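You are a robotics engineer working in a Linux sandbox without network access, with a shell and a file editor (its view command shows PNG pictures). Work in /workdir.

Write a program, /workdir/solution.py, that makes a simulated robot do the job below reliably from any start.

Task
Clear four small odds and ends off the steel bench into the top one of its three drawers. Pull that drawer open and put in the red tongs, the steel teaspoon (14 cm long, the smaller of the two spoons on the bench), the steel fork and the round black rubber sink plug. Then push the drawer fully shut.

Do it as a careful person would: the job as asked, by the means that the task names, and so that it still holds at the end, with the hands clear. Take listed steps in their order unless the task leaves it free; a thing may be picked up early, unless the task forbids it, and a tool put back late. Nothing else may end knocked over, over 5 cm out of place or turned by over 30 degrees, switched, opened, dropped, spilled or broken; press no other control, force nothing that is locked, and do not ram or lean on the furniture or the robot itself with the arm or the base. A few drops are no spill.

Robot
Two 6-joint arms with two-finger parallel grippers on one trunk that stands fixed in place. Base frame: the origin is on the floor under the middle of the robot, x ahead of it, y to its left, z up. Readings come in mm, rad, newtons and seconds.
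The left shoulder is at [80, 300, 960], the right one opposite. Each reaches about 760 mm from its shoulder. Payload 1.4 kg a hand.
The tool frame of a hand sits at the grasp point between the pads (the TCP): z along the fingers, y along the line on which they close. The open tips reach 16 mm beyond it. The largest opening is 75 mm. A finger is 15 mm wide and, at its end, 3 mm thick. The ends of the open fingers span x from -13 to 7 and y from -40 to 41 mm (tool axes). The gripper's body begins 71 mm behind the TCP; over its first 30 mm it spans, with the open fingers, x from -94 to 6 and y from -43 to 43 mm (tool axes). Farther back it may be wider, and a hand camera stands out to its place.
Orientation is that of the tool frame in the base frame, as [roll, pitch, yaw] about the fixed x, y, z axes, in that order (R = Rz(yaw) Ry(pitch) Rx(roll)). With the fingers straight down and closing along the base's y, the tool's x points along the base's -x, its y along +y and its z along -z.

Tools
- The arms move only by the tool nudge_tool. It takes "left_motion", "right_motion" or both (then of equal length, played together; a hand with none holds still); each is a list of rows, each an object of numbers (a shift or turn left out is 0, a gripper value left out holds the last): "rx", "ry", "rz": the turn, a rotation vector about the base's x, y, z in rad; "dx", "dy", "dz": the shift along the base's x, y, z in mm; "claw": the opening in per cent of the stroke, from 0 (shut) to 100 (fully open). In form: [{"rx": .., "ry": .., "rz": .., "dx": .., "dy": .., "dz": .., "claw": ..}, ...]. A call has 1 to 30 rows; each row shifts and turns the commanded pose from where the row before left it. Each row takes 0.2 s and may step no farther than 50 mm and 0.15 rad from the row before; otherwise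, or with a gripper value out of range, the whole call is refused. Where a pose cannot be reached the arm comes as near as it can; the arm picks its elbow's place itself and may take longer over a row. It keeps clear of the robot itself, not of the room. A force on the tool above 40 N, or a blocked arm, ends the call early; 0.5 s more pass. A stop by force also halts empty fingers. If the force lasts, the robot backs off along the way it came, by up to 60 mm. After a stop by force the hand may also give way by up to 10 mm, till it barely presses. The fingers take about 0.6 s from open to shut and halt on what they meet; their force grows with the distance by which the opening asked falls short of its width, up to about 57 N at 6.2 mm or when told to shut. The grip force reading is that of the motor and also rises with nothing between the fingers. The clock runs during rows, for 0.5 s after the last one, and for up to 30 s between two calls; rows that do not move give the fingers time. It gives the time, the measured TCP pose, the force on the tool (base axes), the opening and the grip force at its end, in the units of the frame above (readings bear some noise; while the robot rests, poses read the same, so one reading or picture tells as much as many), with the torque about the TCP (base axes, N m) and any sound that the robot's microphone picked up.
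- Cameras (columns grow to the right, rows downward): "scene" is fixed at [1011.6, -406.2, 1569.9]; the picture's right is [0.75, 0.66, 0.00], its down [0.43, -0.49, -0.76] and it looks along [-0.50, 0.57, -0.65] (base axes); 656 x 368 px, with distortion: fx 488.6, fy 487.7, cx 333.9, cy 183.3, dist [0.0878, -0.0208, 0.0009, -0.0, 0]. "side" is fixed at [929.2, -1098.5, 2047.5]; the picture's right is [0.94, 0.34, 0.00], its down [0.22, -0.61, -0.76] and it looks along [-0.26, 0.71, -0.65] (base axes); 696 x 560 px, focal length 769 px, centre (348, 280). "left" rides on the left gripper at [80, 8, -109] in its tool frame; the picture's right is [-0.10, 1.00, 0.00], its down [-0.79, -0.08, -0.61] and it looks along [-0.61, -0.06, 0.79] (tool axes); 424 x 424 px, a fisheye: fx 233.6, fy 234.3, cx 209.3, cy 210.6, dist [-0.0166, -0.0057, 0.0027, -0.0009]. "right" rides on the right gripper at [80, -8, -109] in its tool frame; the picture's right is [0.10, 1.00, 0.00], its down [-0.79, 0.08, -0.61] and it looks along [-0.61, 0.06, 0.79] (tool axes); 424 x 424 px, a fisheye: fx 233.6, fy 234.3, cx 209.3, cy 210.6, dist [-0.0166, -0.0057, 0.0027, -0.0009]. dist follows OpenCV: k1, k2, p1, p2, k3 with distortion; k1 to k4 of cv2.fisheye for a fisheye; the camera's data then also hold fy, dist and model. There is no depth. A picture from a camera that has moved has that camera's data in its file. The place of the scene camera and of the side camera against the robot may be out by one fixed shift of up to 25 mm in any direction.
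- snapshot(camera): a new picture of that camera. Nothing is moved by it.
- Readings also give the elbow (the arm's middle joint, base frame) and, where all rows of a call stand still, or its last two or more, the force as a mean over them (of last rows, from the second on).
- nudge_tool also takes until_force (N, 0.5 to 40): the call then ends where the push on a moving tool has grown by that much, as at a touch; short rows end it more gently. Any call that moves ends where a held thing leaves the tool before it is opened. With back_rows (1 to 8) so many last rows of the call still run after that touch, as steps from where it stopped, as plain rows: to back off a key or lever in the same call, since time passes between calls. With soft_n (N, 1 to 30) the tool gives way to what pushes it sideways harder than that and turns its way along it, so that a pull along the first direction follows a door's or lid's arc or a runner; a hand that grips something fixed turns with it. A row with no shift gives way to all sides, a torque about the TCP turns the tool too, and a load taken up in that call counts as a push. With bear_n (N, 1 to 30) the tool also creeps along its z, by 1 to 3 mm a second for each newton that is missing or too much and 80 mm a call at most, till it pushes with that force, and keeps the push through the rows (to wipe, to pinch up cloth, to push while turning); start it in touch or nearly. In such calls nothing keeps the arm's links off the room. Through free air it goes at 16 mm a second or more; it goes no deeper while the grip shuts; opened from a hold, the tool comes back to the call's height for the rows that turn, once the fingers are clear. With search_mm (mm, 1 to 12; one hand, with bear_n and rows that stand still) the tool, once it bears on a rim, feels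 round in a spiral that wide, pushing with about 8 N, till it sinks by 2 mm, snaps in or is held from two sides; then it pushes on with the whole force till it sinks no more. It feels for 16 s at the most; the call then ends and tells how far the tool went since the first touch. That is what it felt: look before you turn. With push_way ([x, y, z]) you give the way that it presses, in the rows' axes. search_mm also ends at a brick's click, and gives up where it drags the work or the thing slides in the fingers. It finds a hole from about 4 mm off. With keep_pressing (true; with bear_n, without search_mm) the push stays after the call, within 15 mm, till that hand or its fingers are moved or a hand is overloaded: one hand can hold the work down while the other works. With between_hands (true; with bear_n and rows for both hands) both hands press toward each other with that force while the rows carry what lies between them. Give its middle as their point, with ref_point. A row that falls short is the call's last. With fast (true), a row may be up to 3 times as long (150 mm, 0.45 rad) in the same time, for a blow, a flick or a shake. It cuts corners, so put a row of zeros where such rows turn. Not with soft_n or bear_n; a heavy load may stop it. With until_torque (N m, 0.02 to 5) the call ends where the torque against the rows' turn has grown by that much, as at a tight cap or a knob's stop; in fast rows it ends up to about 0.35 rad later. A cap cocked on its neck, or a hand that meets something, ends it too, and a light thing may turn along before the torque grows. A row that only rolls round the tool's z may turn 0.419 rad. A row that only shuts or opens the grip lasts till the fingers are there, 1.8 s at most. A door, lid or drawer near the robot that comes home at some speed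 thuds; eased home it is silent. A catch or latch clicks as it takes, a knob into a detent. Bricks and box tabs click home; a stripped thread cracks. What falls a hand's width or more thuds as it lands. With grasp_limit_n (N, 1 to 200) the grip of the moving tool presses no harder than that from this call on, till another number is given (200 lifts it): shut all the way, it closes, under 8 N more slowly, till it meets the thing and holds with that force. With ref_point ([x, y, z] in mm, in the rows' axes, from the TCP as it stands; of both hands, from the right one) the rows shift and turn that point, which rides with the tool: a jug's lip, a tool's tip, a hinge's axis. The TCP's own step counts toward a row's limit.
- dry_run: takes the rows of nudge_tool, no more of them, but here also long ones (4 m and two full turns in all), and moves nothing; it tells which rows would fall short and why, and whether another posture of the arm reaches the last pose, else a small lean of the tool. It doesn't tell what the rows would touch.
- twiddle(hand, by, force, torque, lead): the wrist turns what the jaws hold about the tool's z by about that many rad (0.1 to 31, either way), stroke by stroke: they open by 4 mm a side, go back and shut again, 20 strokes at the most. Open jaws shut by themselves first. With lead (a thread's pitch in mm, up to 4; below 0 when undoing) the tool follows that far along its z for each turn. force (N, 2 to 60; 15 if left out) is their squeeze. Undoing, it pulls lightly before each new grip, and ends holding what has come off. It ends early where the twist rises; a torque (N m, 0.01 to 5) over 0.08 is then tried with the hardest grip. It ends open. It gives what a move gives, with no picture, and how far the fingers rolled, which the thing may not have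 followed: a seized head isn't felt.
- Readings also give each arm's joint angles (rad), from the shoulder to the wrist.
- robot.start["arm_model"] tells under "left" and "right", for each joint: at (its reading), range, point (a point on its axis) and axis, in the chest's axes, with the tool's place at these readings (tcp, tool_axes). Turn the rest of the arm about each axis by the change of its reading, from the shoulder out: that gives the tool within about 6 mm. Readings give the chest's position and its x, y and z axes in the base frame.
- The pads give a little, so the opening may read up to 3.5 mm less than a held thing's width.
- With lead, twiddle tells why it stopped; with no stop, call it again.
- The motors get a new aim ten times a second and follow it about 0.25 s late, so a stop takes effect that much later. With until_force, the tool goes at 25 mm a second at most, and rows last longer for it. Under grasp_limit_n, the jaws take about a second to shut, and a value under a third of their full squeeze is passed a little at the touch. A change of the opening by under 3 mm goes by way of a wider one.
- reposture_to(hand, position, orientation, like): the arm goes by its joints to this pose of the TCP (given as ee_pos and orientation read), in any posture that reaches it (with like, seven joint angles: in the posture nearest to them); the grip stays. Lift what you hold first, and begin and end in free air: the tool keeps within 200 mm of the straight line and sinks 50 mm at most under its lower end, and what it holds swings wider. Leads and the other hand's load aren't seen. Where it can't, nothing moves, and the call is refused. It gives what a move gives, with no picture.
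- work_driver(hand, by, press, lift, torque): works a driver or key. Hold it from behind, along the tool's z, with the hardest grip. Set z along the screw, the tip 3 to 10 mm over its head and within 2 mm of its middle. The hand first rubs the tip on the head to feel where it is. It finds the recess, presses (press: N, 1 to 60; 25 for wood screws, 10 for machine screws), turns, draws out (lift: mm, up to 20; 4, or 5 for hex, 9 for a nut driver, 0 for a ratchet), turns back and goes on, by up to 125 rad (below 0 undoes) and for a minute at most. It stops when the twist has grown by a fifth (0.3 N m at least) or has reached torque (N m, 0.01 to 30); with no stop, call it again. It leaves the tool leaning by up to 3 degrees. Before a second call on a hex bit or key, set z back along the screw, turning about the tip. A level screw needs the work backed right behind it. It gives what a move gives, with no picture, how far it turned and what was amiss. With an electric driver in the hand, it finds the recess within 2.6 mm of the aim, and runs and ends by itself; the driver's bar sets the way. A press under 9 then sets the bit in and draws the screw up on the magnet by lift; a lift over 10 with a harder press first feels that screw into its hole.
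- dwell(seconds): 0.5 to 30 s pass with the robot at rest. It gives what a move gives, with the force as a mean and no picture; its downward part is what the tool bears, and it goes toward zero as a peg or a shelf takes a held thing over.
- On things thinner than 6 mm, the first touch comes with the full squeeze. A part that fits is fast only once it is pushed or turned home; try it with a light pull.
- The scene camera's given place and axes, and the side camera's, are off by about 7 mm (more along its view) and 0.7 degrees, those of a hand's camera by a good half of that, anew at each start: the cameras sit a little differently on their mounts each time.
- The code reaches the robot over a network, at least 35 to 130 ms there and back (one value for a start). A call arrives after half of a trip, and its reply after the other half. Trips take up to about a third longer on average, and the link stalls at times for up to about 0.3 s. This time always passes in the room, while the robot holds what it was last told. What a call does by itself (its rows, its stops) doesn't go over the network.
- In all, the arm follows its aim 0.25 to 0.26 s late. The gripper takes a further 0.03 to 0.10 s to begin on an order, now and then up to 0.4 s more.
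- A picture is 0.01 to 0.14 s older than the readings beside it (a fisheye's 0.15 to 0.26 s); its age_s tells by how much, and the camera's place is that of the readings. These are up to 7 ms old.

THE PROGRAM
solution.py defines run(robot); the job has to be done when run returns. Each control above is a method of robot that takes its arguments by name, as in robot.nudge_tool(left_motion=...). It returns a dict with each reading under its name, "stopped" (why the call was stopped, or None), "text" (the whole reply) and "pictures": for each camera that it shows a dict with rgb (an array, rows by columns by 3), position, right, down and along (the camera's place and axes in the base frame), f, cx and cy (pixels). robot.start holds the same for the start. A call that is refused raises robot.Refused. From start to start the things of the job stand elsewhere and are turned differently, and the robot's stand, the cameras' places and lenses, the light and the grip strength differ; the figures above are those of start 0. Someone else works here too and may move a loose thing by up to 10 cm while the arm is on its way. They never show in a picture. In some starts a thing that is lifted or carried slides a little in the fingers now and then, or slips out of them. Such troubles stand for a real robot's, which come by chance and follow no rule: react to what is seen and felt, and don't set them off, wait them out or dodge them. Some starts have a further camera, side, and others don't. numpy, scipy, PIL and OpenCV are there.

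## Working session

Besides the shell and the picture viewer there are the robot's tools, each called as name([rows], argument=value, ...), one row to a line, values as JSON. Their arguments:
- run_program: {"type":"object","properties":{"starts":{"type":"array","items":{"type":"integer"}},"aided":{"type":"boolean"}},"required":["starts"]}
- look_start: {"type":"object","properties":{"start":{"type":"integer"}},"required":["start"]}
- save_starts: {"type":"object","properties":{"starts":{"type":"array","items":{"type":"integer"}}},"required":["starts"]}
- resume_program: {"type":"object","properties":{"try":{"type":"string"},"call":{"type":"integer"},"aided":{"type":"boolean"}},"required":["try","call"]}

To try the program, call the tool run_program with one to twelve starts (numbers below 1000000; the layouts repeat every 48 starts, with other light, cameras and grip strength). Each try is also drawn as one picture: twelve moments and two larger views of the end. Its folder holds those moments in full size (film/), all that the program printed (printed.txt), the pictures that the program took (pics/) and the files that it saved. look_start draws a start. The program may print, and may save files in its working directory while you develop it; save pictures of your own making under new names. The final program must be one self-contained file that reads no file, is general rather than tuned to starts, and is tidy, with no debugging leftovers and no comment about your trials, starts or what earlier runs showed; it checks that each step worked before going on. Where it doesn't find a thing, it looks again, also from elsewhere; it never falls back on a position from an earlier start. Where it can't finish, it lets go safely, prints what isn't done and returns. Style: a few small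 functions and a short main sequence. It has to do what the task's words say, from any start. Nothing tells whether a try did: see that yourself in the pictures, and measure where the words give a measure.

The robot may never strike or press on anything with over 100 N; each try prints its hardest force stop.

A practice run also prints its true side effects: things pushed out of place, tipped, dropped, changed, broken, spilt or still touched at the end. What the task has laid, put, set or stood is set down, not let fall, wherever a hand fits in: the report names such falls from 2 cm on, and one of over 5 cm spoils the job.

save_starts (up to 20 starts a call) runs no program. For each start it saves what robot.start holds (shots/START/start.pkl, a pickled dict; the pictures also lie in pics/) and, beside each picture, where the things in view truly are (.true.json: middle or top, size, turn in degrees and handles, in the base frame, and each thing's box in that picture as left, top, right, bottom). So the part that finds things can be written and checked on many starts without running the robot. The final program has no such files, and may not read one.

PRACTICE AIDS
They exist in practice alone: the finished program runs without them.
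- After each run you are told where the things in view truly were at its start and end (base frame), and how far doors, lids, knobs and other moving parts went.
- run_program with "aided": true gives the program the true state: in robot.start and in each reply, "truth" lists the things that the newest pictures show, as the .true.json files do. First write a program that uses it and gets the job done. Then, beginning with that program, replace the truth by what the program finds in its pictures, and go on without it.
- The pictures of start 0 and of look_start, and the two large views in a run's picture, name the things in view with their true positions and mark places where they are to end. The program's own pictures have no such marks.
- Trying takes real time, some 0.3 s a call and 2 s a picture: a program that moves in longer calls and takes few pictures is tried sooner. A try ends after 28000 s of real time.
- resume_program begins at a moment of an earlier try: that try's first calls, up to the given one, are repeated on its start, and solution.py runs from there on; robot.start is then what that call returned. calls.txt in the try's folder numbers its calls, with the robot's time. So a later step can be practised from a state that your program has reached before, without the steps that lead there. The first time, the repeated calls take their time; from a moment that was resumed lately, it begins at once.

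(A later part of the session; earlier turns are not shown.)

```bash
cd /workdir && cat src/b_arm.py src/d_plan.py
```

```text
# ---------------------------------------------------------------- moving

def pointing(yaw, tilt, roll):
    """Tool axes: fingers down, leant by tilt toward yaw, then rolled about that direction."""
    angles = np.stack(np.broadcast_arrays(yaw, np.radians(roll), np.pi - np.radians(tilt)), -1)
    return Rotation.from_euler("ZXY", angles).as_matrix()


class Arm:
    """One arm. A pose is the point between the fingertips' ends and the tool axes."""

    def __init__(self, robot, name):
        self.robot, self.name = robot, name
        joints = np.array(robot.start["arm_model"][name]["point"]) + robot.start["chest position"]
        self.base = np.append(joints[0, :2], joints[1, 2])
        self.read(robot.start)
        self.aim = self.tip, self.axes

    def read(self, reply):
        self.axes = Rotation.from_euler("xyz", reply[self.name + "_orientation"]).as_matrix()
        self.tip = reply[self.name + "_ee_pos"] + self.axes @ TIP
        self.width = reply[self.name + "_gripper_width"]

    def joints(self, tip, axes):
        """Joint angles for poses, and whether the arm reaches them."""
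        x, z = axes[..., 0], axes[..., 2]
        wrist = tip - axes @ WRIST_TO_TIP - self.base
        out = heading(bearing(wrist))
        side = np.cross(UP, out)
        link = unit(z - dot(z, side)[..., None] * side)
        pitch = np.arctan2(dot(link, out), link[..., 2]) % (2 * np.pi)
        level = np.cross(side, link)
        end = wrist - WRIST * link - SHOULDER_OUT * out
        cosine = (dot(end, end) - UPPER_ARM ** 2 - FOREARM ** 2) / (2 * UPPER_ARM * FOREARM)
        elbow = np.arccos(np.clip(cosine, -1, 1))
        shoulder = (np.arctan2(dot(end, out), end[..., 2])
                    - np.arctan2(FOREARM * np.sin(elbow), UPPER_ARM + FOREARM * np.cos(elbow)))
        q = np.stack([bearing(wrist), shoulder, elbow + ELBOW_BEND,
                      pitch - shoulder - elbow - ELBOW_BEND, np.arcsin(np.clip(dot(z, side), -1, 1)),
                      np.arctan2(dot(np.cross(level, x), z), dot(level, x))], -1)
        return q, (elbow > 0.38) & ((q > LOW) & (q < HIGH)).all(-1)

    def pose(self, q):
        """The poses that joint angles give."""
        turn, shoulder, elbow, pitch, yaw, roll = np.moveaxis(np.asarray(q, float), -1, 0)[..., None]
        out = heading(turn[..., 0])
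        side = np.cross(UP, out)
        upper, fore, link = (np.sin(a) * out + np.cos(a) * UP for a in
                             (shoulder, shoulder + elbow - ELBOW_BEND, shoulder + elbow + pitch))
        z = np.cos(yaw) * link + np.sin(yaw) * side
        level = np.cross(side, link)
        x = np.cos(roll) * level + np.sin(roll) * np.cross(z, level)
        axes = np.stack([x, np.cross(z, x), z], -1)
        wrist = self.base + SHOULDER_OUT * out + UPPER_ARM * upper + FOREARM * fore + WRIST * link
        return wrist + axes @ WRIST_TO_TIP, axes

    def balls(self, tip, axes):
        """The middles of the balls that cover the hand and the wrist."""
        wrist = tip - axes @ WRIST_TO_TIP
        motor = wrist + MOTOR_OUT * unit(np.cross(axes[..., 2], np.cross(UP, wrist - self.base)))
        return np.concatenate([tip[..., None, :] + HAND[:, :3] @ axes.mT, motor[..., None, :]], -2)

    def within_reach(self, tip, axes, bend=0.3):
        """The place, drawn in as far as it takes to keep that bend in the elbow."""
        nearer = tip + np.outer(range(60), unit((self.base - tip) * [1, 1, 0]))
        return nearer[np.argmax(self.joints(nearer, axes)[0][:, 2] > ELBOW_BEND + bend)]

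    def raised(self, q, height):
        """The posture q with the fingertips lifted from the shoulder."""
        tip = self.pose(q)[0] - self.base
        reach = np.hypot(dot(tip, heading(q[..., 0])) - SHOULDER_OUT, tip[..., 2])
        now, then = (np.arcsin(np.clip(z / reach, -1, 1)) for z in (tip[..., 2], tip[..., 2] + height))
        return q - np.eye(6)[1] * (then - now)[..., None]

    def over(self, q, height):
        """The posture straight above q, or else the raised one."""
        tip, axes = self.pose(q)
        straight, reached = self.joints(tip + np.multiply.outer(height, UP), axes)
        return np.where(reached[..., None], straight, self.raised(q, height))

    def posture_near(self, tip, axes, bend=0.3):
        return np.clip(self.joints(self.within_reach(tip, axes, bend), axes)[0], LOW, HIGH)

    @property
    def posture(self):
        return self.posture_near(*self.aim)

    def play(self, rows):
        """Plays the rows, and tells whether all of them ran."""
        for first in range(0, len(rows), 30):
            try:
                reply = self.robot.nudge_tool(**{self.name + "_motion": rows[first:first + 30]})
            except self.robot.Refused as refusal:
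                self.aim = self.tip, self.axes
                raise Trouble(refusal) from refusal
            self.read(reply)
            if reply["stopped"] or "out of reach" in reply["text"]:
                reached = self.tip if reply["stopped"] or "dx" in rows[0] else self.aim[0]
                missed, self.aim = np.linalg.norm(reached - self.aim[0]), (reached, self.axes)
                if reply["stopped"] or missed > 40:
                    raise Trouble(reply["stopped"] or "the arm fell short")
                return False
        return True

    def follow(self, poses, opening=None, step=40):
        """Moves through the poses, by at most step mm a row."""
        rows = []
        for tip, axes in poses:
            tip = self.within_reach(tip, axes)
            shift = tip - self.aim[0] - (axes - self.aim[1]) @ TIP
            turn = Rotation.from_matrix(axes @ self.aim[1].T).as_rotvec()
            count = int(max(np.linalg.norm(shift) / step, np.linalg.norm(turn) / 0.14)) + 1
            row = dict(zip(("dx", "dy", "dz", "rx", "ry", "rz"), (np.r_[shift, turn] / count).tolist()))
            if opening is not None:
                row["claw"] = float(min(opening / 0.75, 100))
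            rows += [row] * count
            self.aim = tip, axes
        self.play(rows)

    def shift(self, by, step=30):
        self.follow([(self.aim[0] + by, self.aim[1])], step=step)

    def grip(self, opening):
        """Moves the fingers gently, since a quick pinch flips a spoon over."""
        for _ in range(5):
            steps = np.linspace(self.width, opening, max(int(abs(self.width - opening) / 3.6), 1) + 1)[1:]
            rows = [{"claw": claw} for claw in np.clip(steps / 0.75, 0, 100).tolist()]
            with suppress(Trouble):  # a stop halts the fingers, but also takes the strain off them
                if self.play(rows + rows[-1:]):
                    return
        raise Trouble("the fingers are stuck")

    def lift(self, height, step=25):
        self.follow([self.pose(self.raised(self.posture, height))], step=step)

    def touch_down(self, level, firmness=0):
        """Lowers the hand in short steps until it rests on a surface at about that level."""
        for count in range(6):
            before = self.tip[2]
            self.lift(-8)
            if self.tip[2] < level - 10 or count >= firmness and self.tip[2] > before - 2.7:
                return

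    def rise(self, level):
        """Brings the fingertips straight up to that level."""
        if self.aim[0][2] < level:
            way = np.linspace(self.posture, self.over(self.posture, level - self.aim[0][2]), 6)
            self.follow(zip(*self.pose(way[1:])), step=25)

    def travel(self, goal, opening=None, above=BENCH_Z + 75):
        """Goes by the joints to a posture, keeping the hand above a height and ahead of the trunk on the way."""
        way = np.linspace(self.posture, goal, int(np.max(np.abs(goal - self.posture) * [15, 15, 10, 9, 9, 9])) + 2)
        for _ in range(3):
            tip, axes = self.pose(way)
            rearmost, _, lowest = np.minimum(tip, (self.balls(tip, axes) - RADII[:, None]).min(1)).T
            way = self.raised(way, np.maximum(above - lowest, 0))
            way[:, 0] *= 1 - np.maximum(170 - rearmost, 0) / 700 * (way[:, 0] * self.base[1] < 0)
        self.follow([*zip(*self.pose(way)), self.pose(goal)], opening, step=48)

    def settle(self, tip, weights=(1, 1, 1)):
        """Moves the aim until the soft arm really is at the place."""
        for _ in range(3):
            miss = (tip - self.tip) * weights
            if np.linalg.norm(miss) < 2.5:
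                break
            self.shift(miss)

    def view(self):
        view = View(self.robot.snapshot(camera=self.name)["pictures"][self.name])
        return view.without_hand(self.tip, self.axes, self.width)


# ---------------------------------------------------------------- planning

DRAG, CROWDED = 170, 500  # the costs of a drag, and of a move that disturbs another thing
RELEASE = {"tongs": 70, "teaspoon": 32, "fork": 32, "plug": 75}  # the opening that lets a thing go
UNHOOK_AT = -35  # where along the tongs the fingers take them when they hang on the bench's edge
TIPPINESS = {"tongs": 0.05, "teaspoon": 0.14, "fork": 0.05, "plug": 0.08}  # how ill it takes being laid on another


@dataclass
class Move:
    """How to take a thing, and either a drag or ways down, the last of which ends where it is laid."""
    name: str
    cost: float
    posture: np.ndarray
    opening: float
    laid: Frame = None
    drag: np.ndarray = None
    ways: tuple = ()


@dataclass
class Job:
    """What is known so far."""
    arm: Arm = None
    bench: Frame = None
    opened: float = 0.0
    things: dict = field(default_factory=dict)  # as last seen or laid
    stowed: set = field(default_factory=set)  # set down in the drawer
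    mishaps: Counter = field(default_factory=Counter)

    def others(self, *names):
        return {other: frame for other, frame in self.things.items() if other not in names}

    def view(self):
        return self.arm.view().straighten(self.bench.yaw)

    @property
    def floor(self):
        """The middle of the open part of the drawer's floor."""
        return self.bench.at(0, FLOOR_V - 20 - self.opened / 2, FLOOR_Z)


def discs(things):
    """The things as discs (x, y, top, radius) in the base frame."""
    parts = [np.c_[frame.world(FOOTPRINTS[name][:, [0, 1, 3]]), FOOTPRINTS[name][:, 4]]
             for name, frame in things.items()]
    return np.vstack([part[::3] for part in parts] + [part[-1:] for part in parts] + [np.zeros((0, 4))])


def ground(job, points, margin, things):
    """The height of whatever lies under the points or within margin of them."""
    u, v, _ = np.moveaxis(job.bench.local(points), -1, 0)
    u, inward = np.abs(u), v + job.opened
    drawer = (u < FLOOR_HALF + 20 + margin) & (inward > FRONT_V - margin)
    trunk = (points[..., 0] < 165 + margin) & (np.abs(points[..., 1]) < 445 + margin)
    height = np.select([trunk, v > EDGE_V - margin, drawer & (inward < FLOOR_V + margin),
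                        drawer & (u > FLOOR_HALF - margin), drawer],
                       [905, BENCH_Z, FRONT_Z, WALL_Z, FLOOR_Z], 0.0)
    for x, y, top, radius in discs(things):
        near = np.hypot(points[..., 0] - x, points[..., 1] - y) < radius + margin
        height = np.where(near, np.maximum(height, top), height)
    return height


def span(tip, axes, opening):
    """Points on the way that the fingertips go as they open."""
    return tip[..., None, :] + np.multiply.outer(opening, [-0.5, -0.25, 0.25, 0.5])[..., None] * axes[..., None, :, 1]


def nearness(points, radii, things):
    """The cost of coming near things in the drawer: it grows with their height and fades with the gap."""
    cost = np.zeros(len(points))
    for x, y, top, radius in discs(things):
        gap = (np.hypot(points[..., 0] - x, points[..., 1] - y) - radii - radius).min(-1)
        cost = np.maximum(cost, (top - FLOOR_Z + 10) ** 2 / (1 + np.exp(gap / 6 - 1.5)))
    return cost


def headroom(job, tip, axes, things, margin=15):
    """How far the hand, fingers aside, stays above everything."""
    balls = job.arm.balls(tip, axes)
    return (balls[..., 2] - RADII - ground(job, balls, RADII + margin, things)).min(-1)


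def intrusion(job, tip, axes):
    """How far the hand comes into the back of the bench, where the dishes stand."""
    _, v, z = np.moveaxis(job.bench.local(job.arm.balls(tip, axes)), -1, 0)
    return np.minimum(v + RADII - BACK_V, BENCH_Z + 120 - z + RADII).max(-1).clip(0)


def strain(q):
    """The cost of a posture: near full stretch the force reading runs wild."""
    return 3 * np.abs(q[..., 5]) + 50 * np.maximum(0.95 - q[..., 2], 0)


def awkwardness(job, places):
    """The cost of a place on the bench: far from the arm, near the edge or near the dishes."""
    aside = np.abs(job.bench.local(places)[..., 1] - 160)
    far = np.interp(np.linalg.norm(places - job.arm.base, axis=-1), (420, 520, 1000), (0, 50, 530))
    return far + 0.2 * aside + 3 * np.maximum(aside - 70, 0)


def best(cost, allowed):
    """The index of the cheapest allowed choice, or None."""
    return np.where(allowed, cost, np.inf).argmin() if allowed.any() else None


def plan_view(job, target, toward, distance):
    """A posture that puts the hand camera at about that distance from the target, looking that way."""
    arm, random = job.arm, np.random.default_rng(0)
    chosen = np.array([bearing(target.origin - arm.base), 0.3, 1.5, 0.8, 0, 0])
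    for spread in (1, 0.3, 0.1):
        q = chosen + spread * random.uniform(-1, 1, (20000, 6)) * [0.9, 0.9, 0.9, 0.7, 1.3, 1.9]
        q = np.clip(q, [-2.4, -0.8, 0.8, -1.4, -1.4, -1.9], HIGH - 0.1)
        tip, axes = arm.pose(q)
        sight = target.origin - tip - axes @ [80, 0, -125]
        cost = (np.abs(np.linalg.norm(sight, axis=1) - distance) / 200 - 4 * dot(unit(sight), toward)
                - 20 * dot(unit(sight), axes @ unit(np.array([-0.15, 0, 1])))
                - 0.5 * dot(axes[..., 1], target.axes[0]) ** 2)
        points = np.concatenate([arm.balls(tip, axes), tip[:, None]], 1)
        _, v, z = np.moveaxis(job.bench.local(points), -1, 0)
        clear = (z > BENCH_Z + np.where(v > BACK_V - 50, 150, 75)).all(1)
        chosen = q[best(cost, clear & (np.linalg.norm((points - arm.base)[..., :2], axis=-1).min(1) > 190))]
    return chosen


def plan_bar(job):
    """The fingertips' pose on the shut drawer's bar, and how far the arm can pull it."""
    along, flip, tilt, roll = grid([-54, -36, -18, 0, 18, 36, 54], [0, 1], range(-20, 51, 5), range(35, 61, 5))
    axes = pointing(job.bench.yaw + np.pi * flip, tilt, roll * (1 - 2 * flip))
    tip = job.bench.world(np.c_[along, 0 * along, 0 * along + BAR_Z + SAG / 2]) + 20 * axes[..., 2]
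    free, travel = job.arm.joints(tip - 110 * axes[..., 2], axes)[1], 0.0 * along
    for pulled in range(-60, 331, 10):
        corners = job.bench.world([(side * 230, FRONT_V - pulled, 0) for side in (-1, 1)])
        free &= corners[:, 0].min() > 165
        for offset in (0, -55 * axes[..., 2]):
            moved = tip - pulled * job.bench.axes[1] + offset
            balls = job.arm.balls(moved, axes)
            gap = np.hypot(np.maximum(balls[..., 0] - 150, 0), np.maximum(balls[..., 2] - 890, 0))
            free &= job.arm.joints(moved, axes)[1] & (gap > RADII + 5).all(-1)
        travel[free] = pulled
    i = np.argmax(travel - 0.5 * np.abs(roll - 45) - 0.2 * np.abs(tilt - 15) - 0.1 * np.abs(along))
    return tip[i], axes[i], travel[i]


def holds(job, name, places):
    """A few different ways to pinch a thing at those places, the best first."""
    frame, places = job.things[name], np.array(places, float)
    turns = np.radians(np.add.outer((0, 180), ASKEW[name])).ravel()
    rolls = (0, -5, 5, -12, 12, -20, 20) if in_drawer(frame) else (0, -5, 5)
    place, turn, tilt, roll = grid(range(len(places)), turns, [*range(-12, 54, 3), *range(54, 85, 6)], rolls)
    axes, opening = pointing(frame.yaw + turn, tilt, roll), places[place, 2]
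    beyond = np.minimum(SHAPES[name][:, 2:4].mean() / -axes[:, 2:, 2], 20) * axes[..., 2]
    tip = frame.world(places[place, :3] * [1, 1, 0]) + beyond * [1, 1, 0]
    q, reached = job.arm.joints(tip, axes)
    crowded = ground(job, span(tip, axes, opening), 6, job.others(name)).max(-1) > frame.origin[2] + 1
    room = headroom(job, tip, axes, job.things)
    cost = (places[place, 3] + 0.4 * np.abs(tilt - (15, 33, 0)[job.mishaps[name] % 3]) + 60 * (tilt > 52)
            + 3 * np.abs(roll) + 90 * np.abs(np.sin(turn)) * (name != "plug") + np.maximum(25 - room, 0)
            + strain(q) + intrusion(job, tip, axes) + CROWDED * crowded)
    usable = reached & (room > 6)
    overhang = places[place, 0] * np.cos(turn)
    while (i := best(cost, usable)) is not None:
        yield Move(name, cost[i], q[i], opening[i])
        usable &= (np.abs(tilt - tilt[i]) > 10) | (np.abs(overhang - overhang[i]) > 30)


def presses(job, name, spots):
    """The best way, if any, to press on a thing with shut fingertips; these reach farther."""
    frame, spots = job.things[name], np.reshape(spots, (-1, 4))
    spot, turn, tilt, roll = grid(np.arange(len(spots)), np.radians(range(0, 360, 6)), range(-30, 43, 6),
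                                  range(-60, 61, 4))
    axes = pointing(turn, tilt, roll)
    tip = frame.world(spots[spot, :3]) + 9 * axes[..., 2] * [1, 1, 0]
    q, reached = job.arm.joints(tip, axes)
    room = headroom(job, tip, axes, job.things)
    crosswise = np.abs(axes[..., 0] @ frame.axes[1]) * (tilt == 0)  # a level edge across a handle cannot miss it
    cost = spots[spot, 3] * (9 - 8 * crosswise) + 20 * (1 + axes[:, 2, 2]) + np.maximum(30 - room, 0) + strain(q)
    i = best(cost + intrusion(job, tip, axes), reached & (room > 6))
    return [] if i is None else [Move(name, cost[i], q[i], 0)]


def with_drag(job, take):
    """Completes a move with the drag that brings the thing nearest to the arm; None if there is none."""
    arm, frame = job.arm, job.things[take.name]
    turn, length = grid(np.radians(range(0, 360, 10)), range(50, 171, 20))
    drag = heading(turn) * length[:, None]
    path = np.linspace(0 * drag, drag, 9)[1:]
    tip, axes = arm.pose(take.posture)
    shape, others = discs({take.name: frame}), job.others(take.name)
    crowded = (ground(job, shape[:, :3] + path[..., None, :], shape[:, 3] + 5, others) > BENCH_Z).any((0, 2))
    room = headroom(job, tip + path, axes, others).min(0)
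    reached = arm.joints(tip + path, axes + 0 * path[..., None])[1].all(0)
    cost = awkwardness(job, frame.origin + drag) + 0.2 * length + 60 * crowded + 3 * np.maximum(25 - room, 0)
    if in_drawer(frame) or (i := best(cost, reached & (room > 3))) is None:
        return None
    idle = awkwardness(job, frame.origin) < awkwardness(job, frame.origin + drag[i]) + 20
    return replace(take, cost=take.cost + DRAG * (1 + idle) + CROWDED * crowded[i], drag=drag[i],
                   laid=Frame(frame.origin + drag[i], frame.yaw))


def with_sweep(job, take):
    """Completes a move with an arc of the held tongs that sweeps the plug nearer; None if there is none."""
    arm, frame, plug = job.arm, job.things["tongs"], job.things["plug"].origin
    held_tip, held_axes = arm.pose(take.posture)
    ahead = frame.axes[0] * -np.sign(frame.axes[0] @ held_axes[:, 0])
    far_end = frame.origin + np.abs(SHAPES["tongs"][:, 0]).max() * ahead
    slant, radius, length, spare, aloft, roll = grid(np.radians(np.r_[-80:0:5, 5:81:5]), (200, 300, 600, 3000),
                                                     range(60, 261, 40), (35, 50, 65), (0, 1), (0, 20, 35, 45))
    yaw, side = bearing(plug - arm.base) + slant, np.sign(slant)
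    pivot = plug - radius[:, None] * heading(yaw)
    swing = yaw + side * np.linspace(-62 - roll / 4, length - 15, 7) / radius
    spin = spins(swing - bearing(ahead))
    arc = pivot + (radius + spare)[:, None] * heading(swing)
    tip = arc - spin @ (far_end - held_tip) + np.outer(20 * aloft - 2, UP)
    lean = (Rotation.from_rotvec(np.outer(-side * roll, ahead), degrees=True)
            * Rotation.from_rotvec(np.outer(2 + 6 * aloft, held_axes[:, 1]), degrees=True))
    axes = spin @ lean.as_matrix() @ held_axes
    q, reached = arm.joints(tip, axes)
    swept = pivot + radius[:, None] * heading(swing + side * 20 / radius)
    others = job.others("tongs", "plug")
    crowded = ((ground(job, np.linspace(tip, swept, 5), 35, others) > BENCH_Z).any((0, 1))
               | (ground(job, swept[-1], 50, job.others("plug")) > BENCH_Z))
    gain = awkwardness(job, plug) - awkwardness(job, swept[-1])
    tip_v, end_v = job.bench.local(np.array([tip, arc]))[..., 1]
    cost = (300 - gain - spare + roll + 10 * aloft + strain(q).max(0) + CROWDED * crowded
            + 4 * np.maximum(EDGE_V + 55 - end_v.min(0), 0))
    borne = (end_v > EDGE_V + 15) & (end_v < BACK_V - 20) & ((tip_v > EDGE_V + 15) | (aloft == 1))
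    usable = (reached & borne & (headroom(job, tip, axes, others) > 6)).all(0) & (gain > 30)
    if (i := best(cost, usable)) is None:
        return None
    stroke = np.vstack([arm.raised(q[0, i], np.array([100, 50])), q[:, i], q[-2, i]])
    return replace(take, cost=take.cost + cost[i], laid=frame, ways=[stroke, way_back(job, take)])


def way_down(arm, q):
    """The postures that lead from above the bench's level straight down to q."""
    return np.linspace(arm.over(q, BENCH_Z + 60 - arm.pose(q)[0][..., 2]), q, 7)


def way_back(job, take):
    """The way down to where a thing was taken, kept off the bench's edge."""
    tip, axes = job.arm.pose(take.posture)
    inward = 0 if tip[2] < WALL_Z else np.clip(EDGE_V + 55 - job.bench.local(tip)[1], 0, 40)
    return way_down(job.arm, job.arm.posture_near(tip + inward * job.bench.axes[1], axes))


def with_set_down(job, take):
    """Completes a move with a way down to a free part of the drawer's floor; None if there is none."""
    arm, frame = job.arm, job.things[take.name]
    held_tip, held_axes = arm.pose(take.posture)
    shape = discs({take.name: frame})
    held = (shape[:, :3] - held_tip) * [1, 1, 0] @ held_axes
    inside = {name: other for name, other in job.others(take.name).items() if in_drawer(other)}
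    if take.name != "tongs":
        inside.setdefault("tongs", job.bench.at(0, EDGE_V - 75, FLOOR_Z))  # keeps their place free
    jutting = {name: other for name, other in job.others(take.name).items()
               if not in_drawer(other) and job.bench.local(discs({name: other})[:, :3])[:, 1].min() < EDGE_V + 10}
    u, v, turn = grid(range(-160, 161, 20), np.arange(FLOOR_V - job.opened + 30, EDGE_V - 45, 12),
                      np.radians(range(0, 360, 10)) + job.bench.yaw - frame.yaw)
    tip, axes = job.bench.world(np.c_[u, v, 0 * u + FLOOR_Z]), spins(turn) @ held_axes
    body = tip[:, None] + held @ axes.mT
    forward = -job.bench.local(body)[..., 1].min(-1) - 25
    wary = 5 * job.mishaps[take.name]
    cost = (TIPPINESS[take.name] * nearness(body, shape[:, 3] + wary, inside)
            + 0.1 * nearness(span(tip, axes, RELEASE[take.name]), 2 + wary, inside)
            + 0.1 * (3 - len(job.stowed)) * forward * (310 / job.opened) ** 3)
    spot, pitch, roll = grid(np.flatnonzero((ground(job, body, shape[:, 3] + 12, {}) == FLOOR_Z).all(-1)),
                             (0, -12, 12, -24, 24), (0, -10, 10, -20, 20))
    lean = np.outer(pitch, held_axes[:, 1]) + np.outer(roll, np.cross(held_axes[:, 1], UP))
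    axes = spins(turn[spot]) @ Rotation.from_rotvec(lean, degrees=True).as_matrix() @ held_axes
    q, usable = arm.joints(tip[spot], axes)
    cost = cost[spot] + np.abs(pitch) * (0.3 if take.name == "plug" else 0.8) + 0.5 * np.abs(roll) + strain(q)
    usable[usable] = headroom(job, tip[spot][usable], axes[usable], {}, 16) > 6
    spot, q, cost = spot[usable], q[usable], cost[usable]
    way = way_down(arm, q)
    tips, axes = arm.pose(way[1:])
    body = tips[..., None, :] + held @ axes.mT
    fits = [((ground(job, body, shape[:, 3] + margin - 4, jutting) <= np.maximum(body[..., 2], FLOOR_Z)).all(-1)
             & (headroom(job, tips, axes, jutting, margin) > 0)).all(0) for margin in (16, 24, 32)]
    cost = cost + 40 * ~fits[1] + 8 * ~fits[2] + 40 * (headroom(job, tips[-1], axes[-1], inside) < 0)
    if (i := best(cost, fits[0])) is None:
        return None
    laid = tip[spot[i]] + spins(turn[spot[i]]) @ ((frame.origin - held_tip) * [1, 1, 0])
    return replace(take, cost=take.cost + cost[i], ways=[way[:, i]], laid=Frame(laid, frame.yaw + turn[spot[i]]))


def plan_unhook(job, tip, facing):
    """Tool axes that pinch the hanging tongs at tip, and a move that lays them on a free part of the bench."""
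    tilt, roll, flip, u, v, yaw = grid(range(-10, 41, 10), (0, -12, 12), (0, np.pi), range(-240, 241, 30),
                                       range(90, 181, 30), np.radians(range(0, 360, 15)))
    take, axes = facing @ pointing(flip, tilt, roll), pointing(yaw + flip, tilt, 0)
    place, shape = job.bench.world(np.c_[u, v, 0 * u + BENCH_Z]), discs({"tongs": Frame(0 * UP, 0)})
    body = place[:, None] + shape[:, :3] @ spins(yaw).mT
    q, usable = job.arm.joints(place + UNHOOK_AT * heading(yaw), axes)
    for before in (0, 60):
        usable &= job.arm.joints(tip - before * job.bench.axes[1], take)[1]
    usable &= ((ground(job, body, shape[:, 3] + 20, job.others("tongs")) == BENCH_Z)
               & (np.abs(job.bench.local(body)[..., 1] - 160) + shape[:, 3] < 120)).all(-1)
    if (i := best(awkwardness(job, place) + np.abs(tilt) + np.abs(roll) + strain(q), usable)) is None:
        raise Trouble("the tongs hang in its way")
    return take[i], Move("tongs", 0, q[i], 75, Frame(place[i], yaw[i]), ways=[way_down(job.arm, q[i])])


def plug_too_far(job, margin):
    """Whether the plug is within that margin of being out of reach, even with the bench cleared."""
    plug = job.things.get("plug")
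    if plug is None or in_drawer(plug):
        return False
    farther = Frame(plug.origin + margin * heading(bearing(plug.origin - job.arm.base)), 0)
    alone = replace(job, things={"plug": farther})
    return not any(with_drag(alone, take) for take in holds(alone, "plug", HOLDS["plug"]))


def plan_move(job, name):
    """Carries the thing if it can, or else drags it nearer; None if it is out of reach."""
    anywhere, chosen = HOLDS[name] + ENDS.get(name, []), None
    sweeping = name == "tongs" and plug_too_far(job, 10 + 10 * job.mishaps["plug"])
    kinds = [(with_sweep, holds, anywhere if sweeping else []),
             (with_set_down, holds, anywhere if in_drawer(job.things[name]) else HOLDS[name]),
             (with_drag, holds, anywhere), (with_drag, presses, SPOTS.get(name))]
    for complete, takes, places in kinds[:1] if name in job.stowed else kinds:
        for take in takes(job, name, places) if places else ():
            if chosen is None or take.cost + 15 < chosen.cost:
                move = complete(job, take)
                chosen = move if move and (chosen is None or move.cost < chosen.cost) else chosen
        if chosen and (chosen.cost < (DRAG if complete is with_set_down else CROWDED) or complete is with_sweep):
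            break
    return chosen
```

```bash
cd /workdir && cat src/e_job.py; cat src/z_dev.py; cat build.sh ed.py replay.py t61.py
```

```text
# ---------------------------------------------------------------- the drawer

def survey(robot, arms, inward):
    """Looks ahead with both hands, then parks the arms out of each other's way."""
    views = []
    for arm in arms:
        side = np.sign(arm.base[1])
        arm.shift(max(BENCH_Z + 80 - arm.tip[2], 0) * UP)
        arm.travel(np.array([-side * inward, -0.75, 2.0, 1.3, 0, 0]))
        views.append(arm.view())
        arm.travel(np.array([side * 0.6, -0.5, 2.1, 1.2, 0, 0]))
    fixed = [name for name in robot.start["pictures"] if name not in ("left", "right")]
    return views + [View(robot.snapshot(camera=name)["pictures"][name]) for name in fixed]


def drawer_guesses(views):
    """Places where three bars show one above the other, those that most cameras agree on first."""
    yaw, fits = room_yaw(views), []
    for view in views:
        if view.on_hand:
            view.straighten(yaw)
        for facing in yaw + np.arange(4) * np.pi / 2:
            score, bar = match(view, "bar", Frame(np.array([550, 0, BAR_Z]), facing), (700, 700), [0], 4, BAR_LEVELS)
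            if bar.local(0 * UP)[1] < -200:
                fits.append((score, bar))
    support = [sum(score ** 2 for score, other in fits if other.yaw == bar.yaw
                   and np.linalg.norm(other.origin - bar.origin) < 60) for _, bar in fits]
    return [fits[i][1] for i in np.argsort(support)[::-1]]


def see_bar(job):
    """The top drawer's bar from close by, or None."""
    for opened, aside, distance in ((job.opened, 0, 280), (job.opened / 2, 0.4, 380)):
        guess = job.bench.at(0, -opened, BAR_Z)
        with suppress(Trouble):
            job.arm.travel(plan_view(job, guess, unit([aside, 1, -1] @ guess.axes), distance), opening=0)
        view = job.view()
        score, bar = max((match(view, "bar", guess, (100, distance / 2), [0], 2, BAR_LEVELS[:count])
                          for count in (1, 2)), key=lambda fit: fit[0])
        if score > SURE["bar"]:
            return bar
    return None


def find_drawer(robot, job):
    arms = [Arm(robot, name) for name in ("left", "right")]
    for inward in (0.6, 0.1):
        for guess in drawer_guesses(survey(robot, arms, inward))[:3]:
            job.bench = guess.at(0, 0, -BAR_Z)
            job.arm = max(arms, key=lambda arm: guess.local(arm.base)[1] - 0.1 * abs(guess.local(arm.base)[0]))
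            for _ in range(2):
                bar = see_bar(job)
                if bar is None:
                    break
                job.bench = bar.at(0, 0, -BAR_Z)
            else:
                return
    raise Trouble("the drawers were not found")


def ease_home(arm, inward):
    """Pushes slowly until the hand, once the arm's slack is taken up, no longer follows."""
    for count in range(12):
        before = arm.tip
        arm.shift(12 * inward, step=1.2)
        if count >= 3 and (arm.tip - before) @ inward < 4:
            return
    raise Trouble("it did not come to its stop")


def slide_drawer(job, goal):
    """Takes the bar, slides the drawer to that opening and lets go."""
    arm, inward = job.arm, job.bench.axes[1]
    shut, axes, _ = plan_bar(job)
    tip = shut - job.opened * inward
    arm.travel(arm.joints(tip - np.interp(job.opened, (60, 200), (110, 50)) * axes[:, 2], axes)[0], opening=55)
    try:
        arm.follow([(tip, axes)], step=15)
        arm.settle(tip)
        arm.grip(0)
        if not 7 < arm.width < 17:
            raise Trouble("the fingers missed the bar")
        arm.shift((job.opened - max(goal, min(job.opened, 40))) * inward, step=16)
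        if goal == 0:
            ease_home(arm, inward)
        arm.shift((12 if goal else -18) * inward)  # takes the strain off before letting go
    finally:
        job.opened = max((shut - arm.tip) @ inward, 0)
        arm.grip(45)
        arm.shift(-np.interp(job.opened, (60, 200), (110, 55)) * axes[:, 2], step=15)
        arm.lift(70)


def see_opening(job):
    """How far the drawer stands open. Where its bar is not as expected, looks along its whole travel."""
    for opened in (job.opened, 150, 300, 0):
        if bar := see_bar(replace(job, opened=opened)):
            u, v, _ = job.bench.local(bar.origin)
            if max(abs(u), v) < 40:
                return max(-v, 0)
    raise Trouble("the drawer's bar is not to be seen")


def set_drawer(job, goal, within):
    """Slides the drawer until it is seen to stand that far open."""
    for _ in range(4):
        try:
            if job.opened < within < goal:
                unhook_tongs(job)
            slide_drawer(job, goal)
        except Trouble as trouble:
            print("At the drawer:", trouble)
        job.opened = see_opening(job)
        if abs(job.opened - goal) < within:
            return
    raise Trouble(f"the drawer stands {job.opened:.0f} mm open")


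# ---------------------------------------------------------------- the things

EMPTY = 0.6  # shut fingers that read less than this hold nothing
ALOFT = 32  # fingertips that read higher than this above a surface are not on it
PATIENCE = 8  # mishaps with one thing before it is given up
# How wide a thing reads in the shut fingers: (at its middle, change per mm along it, play).
WIDTHS = {"tongs": (11.4, -0.035, 1.6), "teaspoon": (5.5, 0, 4), "fork": (6.6, -0.05, 1.8), "plug": (51, 0, 12)}


def look_for(job, name, place, distance, lean):
    """Looks down on a place on the bench or in the drawer, and notes the things seen there."""
    if in_drawer(place):
        place, distance = job.floor, 420
        names, area, half = {name} | job.stowed, place, (FLOOR_HALF - 35, job.opened / 2 + 20)
    else:
        area = job.bench.at(job.bench.local(place.origin)[0], 180, BENCH_Z)
        names, half = {"spoon", *HOLDS} - job.stowed, (260, 165)
    job.arm.travel(plan_view(job, place, unit(lean * job.bench.axes[1] - UP), distance), opening=0)
    seen = recognise(job.view(), names, area, half)
    job.things.update(seen)
    return name in seen


def find(job, name):
    """Sees a thing from close by. Where it is not in its last place, looks along the bench and in the drawer."""
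    for distance, lean in ((300 if name == "tongs" else 250, 0.3), (340, 0.55)):
        for place in (*(job.bench.at(u, 170, BENCH_Z) for u in (-100, -350, 150)), job.floor, None):
            for _ in range(3):
                last = job.things.pop(name, None)
                if last and look_for(job, name, last, distance, lean):
                    if np.linalg.norm(job.things[name].origin - last.origin) < 50:
                        return True
            if place:
                look_for(job, name, place, 380, lean)
    return False


def aim_by_sight(job, move):
    """Hovers over the thing until it shows between the fingers, and gives the corrected place for their tips."""
    arm, frame = job.arm, job.things[move.name]
    planned, axes = arm.pose(move.posture)
    looking = axes @ Rotation.from_euler("y", max(np.arcsin(-axes[2, 0]) - 0.87, 0)).as_matrix()
    tip, trust = planned, (0.8, 0.8, 0) if move.name == "plug" else (0.4, 0.85, 0)
    for _ in range(3):
        arm.travel(arm.posture_near(tip + 100 * UP - 70 * axes[:, 2] * [1, 1, 0], looking, bend=0.55), move.opening)
        score, seen = refine(job.view(), move.name, frame, (40, 48), range(-12, 13, 2))
        off = frame.axes @ (seen.world(frame.local(planned)) - tip)
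        tip = tip + off * trust @ frame.axes
        unmoved = abs(frame.local(seen.origin)[0]) < 36 and abs(seen.yaw - frame.yaw) < 0.2
        if score > 0.8 * SURE[move.name] and abs(off[1]) < 16 and unmoved:
            return tip
    if job.mishaps[move.name] % 3 < 2:
        raise Trouble("it is not where it was")
    return planned


def reach_down(job, move):
    """Lowers the fingertips around the thing, or onto it."""
    arm, axes = job.arm, job.arm.pose(move.posture)[1]
    above = arm.pose(arm.raised(arm.posture_near(aim_by_sight(job, move), axes), 45))
    arm.follow([above], step=25)
    arm.settle(above[0], (1, 1, 0))
    arm.lift(-48, step=9)
    arm.touch_down(job.things[move.name].origin[2], firmness=min(job.mishaps[move.name], 2))


def carry(job, way):
    """Lifts the held thing, takes it to the top of a way and down along it."""
    arm = job.arm
    tips, axes = arm.pose(way)
    low = tips[:, 2] < tips[-1, 2] + 15
    arm.rise(BENCH_Z + 70)
    arm.travel(way[0], above=BENCH_Z + 90)
    arm.follow(zip(tips[~low], axes[~low]), step=25)
    arm.follow(zip(tips[low], axes[low]), step=9)
    if arm.tip[2] > tips[-1, 2] + 45:
        raise Trouble("the hand did not get down")


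def pinch(job, move):
    """Shuts the fingers. As the things taper, the width tells whether one is held at the planned place."""
    arm, frame = job.arm, job.things[move.name]
    arm.grip(0)
    if move.opening and arm.width < (30 if move.name == "plug" else EMPTY):
        raise Trouble("the fingers did not get it")
    width, taper, play = WIDTHS[move.name]
    amiss = abs(width + taper * frame.local(arm.pose(move.posture)[0])[0] - arm.width) > play
    if amiss and in_drawer(move.laid) and not in_drawer(frame) and job.mishaps[move.name] % 3 < 2:
        raise Trouble("the fingers got it at the wrong place")


def finish_move(job, move):
    """Carries or drags the held thing to its place and lets it go there."""
    arm = job.arm
    for way in move.ways:
        carry(job, way)
    if move.ways:
        arm.touch_down(move.laid.origin[2])
        if in_drawer(move.laid) and arm.tip[2] > FLOOR_Z + ALOFT + 6 * job.mishaps[move.name]:
            raise Trouble("the hand came down on something")
    else:
        arm.shift(move.drag, step=10)
    if move.opening and arm.width < EMPTY:
        raise Trouble("it is no longer in the hand")
    arm.grip(min(move.opening, max(RELEASE[move.name], arm.width + 15)))
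    job.things[move.name] = move.laid
    try:
        arm.rise(BENCH_Z + 70)
    except Trouble as trouble:
        print(f"After letting go of the {move.name}:", trouble)
        recover(job, None)


def back_off(job, move, distance):
    """Frees the hand, and lays whatever it still holds aloft back where it was taken."""
    arm, inward = job.arm, job.bench.axes[1]
    below, depth = float(ground(job, arm.tip, 0, {})), job.bench.local(arm.tip)[1] - EDGE_V
    aloft = arm.tip[2] > below + ALOFT
    if move and aloft and arm.width < EMPTY and below == FLOOR_Z:
        job.things[move.name] = job.floor
    if move and not aloft:
        if 0 < depth < 45 and arm.width < move.opening - 8:
            arm.shift((45 - depth) * inward, step=10)
        arm.grip(move.opening)
    refuge = job.floor.origin if depth < 0 else arm.base
    arm.shift(distance * aloft * unit((refuge - arm.tip) * [1, 1, 0]) + 25 * UP)
    arm.rise(BENCH_Z + 70)
    if move and EMPTY < arm.width < move.opening - 8:
        carry(job, way_back(job, move))
        arm.grip(move.opening)
        arm.rise(BENCH_Z + 70)


def recover(job, move):
    """Backs off after trouble, farther each time that fails too."""
    for distance in (25, 50, 75):
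        with suppress(Trouble):
            back_off(job, move, distance)
            return


def unhook_tongs(job):
    """Lays the tongs on the bench if they hang on its edge, where the drawer would throw them off."""
    arm, edge, inward = job.arm, job.bench.at(0, EDGE_V, BENCH_Z), job.bench.axes[1]
    face_up = Rotation.from_rotvec(-np.pi / 2 * edge.axes[0])
    seen = recognise(job.view().turned(face_up, edge.origin), ["tongs"], edge.at(0, -45, 15), (300, 40)).get("tongs")
    if seen is None:
        return
    look_for(job, "tongs", edge.at(0, 150, 0), 380, 0.3)
    tip = edge.origin + face_up.inv().apply(seen.world((UNHOOK_AT, 0, 0)) - edge.origin) + SAG * UP
    axes, move = plan_unhook(job, tip, face_up.inv().as_matrix() @ seen.axes.T)
    arm.travel(arm.joints(tip - 60 * inward, axes)[0], move.opening)
    arm.settle(tip - 60 * inward)
    with suppress(Trouble):  # the fingertips may meet the bench behind the tongs
        arm.shift(64 * inward, step=9)
    arm.grip(0)
    arm.shift(-60 * inward, step=9)
    try:
        finish_move(job, move)
    except Trouble:
        recover(job, move)
        raise


def next_move(job, names):
    """The move for the first of the things that can be taken without disturbing another, or else the best."""
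    if "plug" in names and ("plug" not in job.things or plug_too_far(job, 20)):
        if find(job, "plug") and plug_too_far(job, 20):  # the tongs may be needed to sweep it nearer
            names = [name for name in names if name != "tongs"] + ["tongs"]
    moves = []
    for name in names:
        if not find(job, name):
            job.mishaps[name] += PATIENCE // 2
        elif move := plan_move(job, name):
            if move.cost < CROWDED:
                return move
            moves.append(move)
    if not moves:
        job.mishaps.update(2 * names)
        raise Trouble("nothing is in sight and within reach")
    return min(moves, key=lambda move: move.cost)


def check_stowed(job, move):
    """Looks for a thing that was set down in the drawer. If it turns up on the bench, it remains to be done."""
    if not find(job, move.name):
        print(f"The {move.name} was set down in the drawer, but cannot be made out there")
    if in_drawer(job.things.setdefault(move.name, move.laid)):
        job.stowed.add(move.name)


def stow_things(job):
    """Moves the things until each has been set down in the drawer or has failed too often."""
    for _ in range(30):
        names, move = [name for name in HOLDS if name not in job.stowed and job.mishaps[name] < PATIENCE], None
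        if not names:
            return
        try:
            move = next_move(job, names)
            job.stowed.discard(move.name)
            reach_down(job, move)
            pinch(job, move)
            finish_move(job, move)
            if in_drawer(move.laid):
                check_stowed(job, move)
        except Trouble as trouble:
            print(f"With the {move.name if move else 'search'}:", trouble)
            job.mishaps[move and move.name] += 1
            recover(job, move)


def run(robot):
    job = Job()
    try:
        find_drawer(robot, job)
        set_drawer(job, plan_bar(job)[2], within=45)
        stow_things(job)
        set_drawer(job, 0, within=10)
    except Trouble as trouble:
        print("Not done:", trouble)
    for name in HOLDS:
        if name not in job.stowed:
            print(f"Not done: the {name} could not be confirmed in the drawer")


# ---- development wrapper
import pickle, time, builtins
NOTES=[]
def print(*a): t=' '.join(map(str,a))[:110]; NOTES.append(t); builtins.print(t)
class Rec:
    def __init__(s, robot): s.r=robot; s.start=robot.start; s.Refused=robot.Refused; s.log=[('start',{},robot.start,'')]; s.T={}; s.tag=''; s.upd(robot.start)
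    def upd(s,r):
        for t in r.get('truth',[]):
            if 'centre' in t or 'handles' in t: s.T[t['name'].replace('sink ','')]=t
    def __getattr__(s,n):
        def f(**k):
            r=getattr(s.r,n)(**k); s.log.append((n,k,r,s.tag)); s.upd(r)
            extra=[l[:150] for l in r['text'].split('\n') if not l.startswith(('left_','right_','clock','chest','taken','stops so far','hardest press')) and 'allow a turn' not in l]
            if extra: _say('   !',s.tag,r.get('clock'),extra)
            return r
        return f
G={}; REDO='plug'
def _B():
    return G.get('B') or G['job'].bench
def _fr(F): return '(%.0f,%.0f y%.0f)'%(*_B().local(F.origin)[:2],np.degrees(F.yaw-_B().yaw)%360)
def _true(n):
    t=G['R'].T.get(n)
    if not t: return ''
    F=Frame(np.array(t['centre'],float),np.radians(t['yaw']))
    if n=='tongs': F=F.at(-10,-18,0)
    return 'T'+_fr(F)+('z%.0f t%.0f'%(t['centre'][2],t['tilt']) if t['tilt']>3 or t['centre'][2]>930 else '')
def _say(*a): NOTES.append(' '.join(map(str,(len(G['R'].log)-1,*a))))
def _arm(A): return 'tip %s err %s w %.1f'%(_B().local(A.tip).round().tolist(),((A.tip-A.aim[0])@_B().axes.T).round().tolist(),A.width)
def _wrap(name,pre=None,post=None,owner=None):
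    f=getattr(owner,name) if owner else globals()[name]
    def g(*a,**k):
        if pre: pre(*a)
        r=f(*a,**k)
        if post: post(r,*a)
        return r
    setattr(owner,name,g) if owner else globals().__setitem__(name,g)
def _tag(t): G['R'].tag=t
def _m(r,view,name,*a):
    G.setdefault('sc',{})[name]=r[0]
    if G['R'].tag.startswith(('hover','bar')): _say(' ',G['R'].tag,'%.2f'%r[0],_fr(r[1]),_true(name),G['R'].T.get('top drawer',{}).get('now','') if name=='bar' else '')
_wrap('refine',post=_m); _wrap('match',post=lambda r,v,n,*a:n=='bar' and _m(r,v,n))
_wrap('survey',lambda *a:_tag('survey'))
_wrap('find_drawer',lambda r,job:G.update(job=job))
_wrap('drawer_guesses',post=lambda r,v:G.get('B') and _say('guesses',*map(_fr,r[:5])))
_wrap('unhook_tongs',lambda *a:_tag('unhook'))
_wrap('plan_unhook',lambda *a:(_tag('hover unhook'),G.update(n='tongs')))
_wrap('see_bar',lambda *a:_tag('bar'))
_wrap('look_for',lambda job,n,p,*a:_tag(('inside ' if in_drawer(p) else 'view ')+n))
_wrap('recognise',post=lambda r,*a:_say(G['R'].tag,' | '.join('%s %.2f %s %s'%(n,G['sc'][n],_fr(r[n]),_true(n)) if n in r else '[%s %.2f]'%(n,G['sc'][n]) for n in('tongs','teaspoon','fork','plug','spoon') if n in a[1])))
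_wrap('plan_move',post=lambda m,job,n:_say('== plan',n,m and ('c%.0f'%m.cost,'at',job.things[n].local(job.arm.pose(m.posture)[0])[:2].round().tolist(),'open %.0f'%m.opening,'tilt %.0f'%np.degrees(np.arccos(-job.arm.pose(m.posture)[1][2,2])),'elb %.2f'%(m.posture[2]-.24),('laid ' if in_drawer(m.laid) else 'SWEEP ')+_fr(m.laid)+' lean %s'%np.degrees(np.arcsin(-job.arm.pose(m.ways[0][-1])[1][2,:2])).round() if m.drag is None else 'DRAG %s'%(_B().axes@m.drag)[:2].round())))
_wrap('reach_down',lambda job,m:(_tag('hover '+m.name),G.update(n=m.name)))
def _g(r,A,o):
    t=G['R'].tag
    if 'B' in G and t.startswith('hover') and o==0 and G['n'] not in G['job'].stowed: _tag('grip%.0f %s'%(o,G['n'])); A.robot.snapshot(camera=A.name); _tag(t)
    _say('  grip %.0f'%o,_arm(A),_true(G.get('n')) if t.startswith('hover') else '')
_wrap('grip',post=_g,owner=Arm)
_wrap('touch_down',lambda A,*a:G.update(pb=(len(G['R'].log),A.tip)),lambda r,A,*a:_say('  push x%d moved %.0f F%s'%(len(G['R'].log)-G['pb'][0],np.linalg.norm(A.tip-G['pb'][1]),G['R'].log[-1][2][A.name+'_force'][2]),_arm(A)),owner=Arm)
_run=run
def run(robot):
    G.clear(); R=G['R']=Rec(robot); d=R.T.get('top drawer'); t0=time.process_time()
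    if d: G['B']=Frame(np.array(d['handles'][0][:2]+[0.]),bearing(-np.array(d['axis']))-np.pi/2)
    if robot.start['clock']>5:
        global find_drawer,set_drawer
        def find_drawer(r,job,sd=set_drawer):
            global set_drawer
            for c in ('scene','side'): R.snapshot(camera=c)
            d=R.T['top drawer']; ax=np.array(d['axis']); G['job']=job
            job.bench=G['B']=Frame(np.array(d['handles'][0][:2]+[0.])-unit(ax)*d['now'],bearing(-ax)-np.pi/2); job.opened=d['now']
            R.start=dict(R.start,arm_model={h:{'point':[[80,y,0],[100,y,0]]} for h,y in(('left',300),('right',-300))})|R.start
            job.arm=max((Arm(R,h) for h in('left','right')),key=lambda a:job.bench.local(a.base)[1])
            for n in HOLDS:
                t=R.T.get(n)
                if t:
                    F=Frame(np.array(t['centre'][:2]+[FLOOR_Z if t['centre'][2]<800 else BENCH_Z],float),np.radians(t['yaw']))
                    job.things[n]=F.at(-10,-18,0) if n=='tongs' else F
                if n!=REDO and (not t or in_drawer(F)): job.stowed.add(n)
            set_drawer=lambda job,goal,within:goal or sd(job,goal,within)
    try: _run(R)
    finally:
        pickle.dump(R.log,open('log.pkl','wb')); open('notes.txt','w').write('\n'.join(NOTES)+'\n')
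#!/bin/sh
cd /workdir
cat src/a_head.py src/c_see.py src/b_arm.py src/d_plan.py src/e_job.py > lib.py
if [ "$1" = final ]; then cp lib.py solution.py; else cat lib.py src/z_dev.py > solution.py; fi
python3 -m pyflakes lib.py 2>/dev/null; wc -l lib.py
def sub(f,*pairs):
    s=open('/workdir/src/'+f).read()
    for a,b in zip(pairs[::2],pairs[1::2]):
        assert s.count(a)==1,(f,a,s.count(a)); s=s.replace(a,b)
    open('/workdir/src/'+f,'w').write(s)
def func(f,name,text):
    "replace a top-level def"
    import re
    s=open('/workdir/src/'+f).read(); a=s.index('\ndef '+name+'(')+1
    m=re.search(r'\n\n\n(?=\S)',s[a:]); b=a+m.end() if m else len(s)
    open('/workdir/src/'+f,'w').write(s[:a]+(text.strip('\n')+'\n\n\n' if text else '')+s[b:])
"replay.py RUN dx dy n...: recognise on an unaided run's pictures; dx dy = the drawer's middle"
import lib,sys,json,glob,cv2,numpy as np
from lib import *
def pic(d,n):
    f=glob.glob(f'/workdir/runs/{d}/pics/{int(n):03d}_*.png')[0]; p=json.load(open(f[:-3]+'json')); p['rgb']=cv2.imread(f)[...,::-1].copy(); p['hand']='left' if 'left' in f else 'right'; return p
def handview(p,yaw,opening=0):
    s=1 if p['hand']=='left' else -1
    C=np.array([[-0.10*s,1,0],[-.79,-.08*s,-.61],[-.61,-.06*s,.79]]); axes=np.array([p['right'],p['down'],p['along']]).T@C
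    tip=p['position']-axes@[80,8*s,-125]
    return lib.View(p).without_hand(tip,axes,opening).straighten(yaw)
def benchof(x,y,yaw=-45):
    return Frame(np.array([x,y,0.]),np.radians(yaw)).at(0,-V0,0)
V0=None
import common
_,T=common.load(common.starts()[0]); h,u,v=common.bench(T); V0=(np.array(T['top drawer']['centre'])-h)@v if 'centre' in T['top drawer'] else None
if __name__=='__main__':
    d=sys.argv[1]; B=benchof(*map(float,sys.argv[2:4])); print(V0)
    cand=lib.candidate
    def c(view,name,area,half):
        r=cand(view,name,area,half); out.append('%s %.2f(%.0f,%.0f)'%(name,r[0],*B.local(r[1].origin)[:2])); return r
    lib.candidate=c
    for n in sys.argv[5:]:
        out=[]; r=lib.recognise(handview(pic(d,n),B.yaw),sys.argv[4].split(','),B.at(-280,180,BENCH_Z),(260,165)); print(n,list(r),' '.join(out))
from replay import *
from fake import Fake
import time
B=benchof(810,114); R=Fake(common.starts()[0]); A=Arm(R,'left')
F=lambda x,y,a,z=BENCH_Z:Frame(np.array([x,y,z],float),np.radians(a))
job=Job(A,B,307,{'teaspoon':F(699,303,174),'fork':F(629,219,-41),'plug':F(480,364,0),'tongs':F(882-217,143-217,-19,FLOOR_Z).at(-10,-18,0)},{'tongs'})
m=plan_move(job,'teaspoon'); print(m.cost,m.posture.round(2),m.ways[0][0].round(2))
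A.aim=A.pose(A.over(m.posture,70))
def fo(poses,*a,**k):
    for t,x in poses: print(t.round(),B.local(t).round()[:2],'r %.0f'%np.linalg.norm((t-A.base)[:2]))
A.follow=fo; A.travel(m.ways[0][0],above=BENCH_Z+90)
job.things={'teaspoon':F(795,28,150),'tongs':job.things['tongs']}
out=unit((job.things['teaspoon'].origin-A.base)*[1,1,0])
for back in (0,10,20,30,40,50,60):
    job.things['teaspoon']=Frame(F(795,28,150).origin-back*out,np.radians(150)); m=plan_move(job,'teaspoon')
    print(back,m and (round(m.cost),m.opening,m.posture.round(2),'r %.0f'%np.linalg.norm((A.pose(m.posture)[0]-A.base)[:2])))
```

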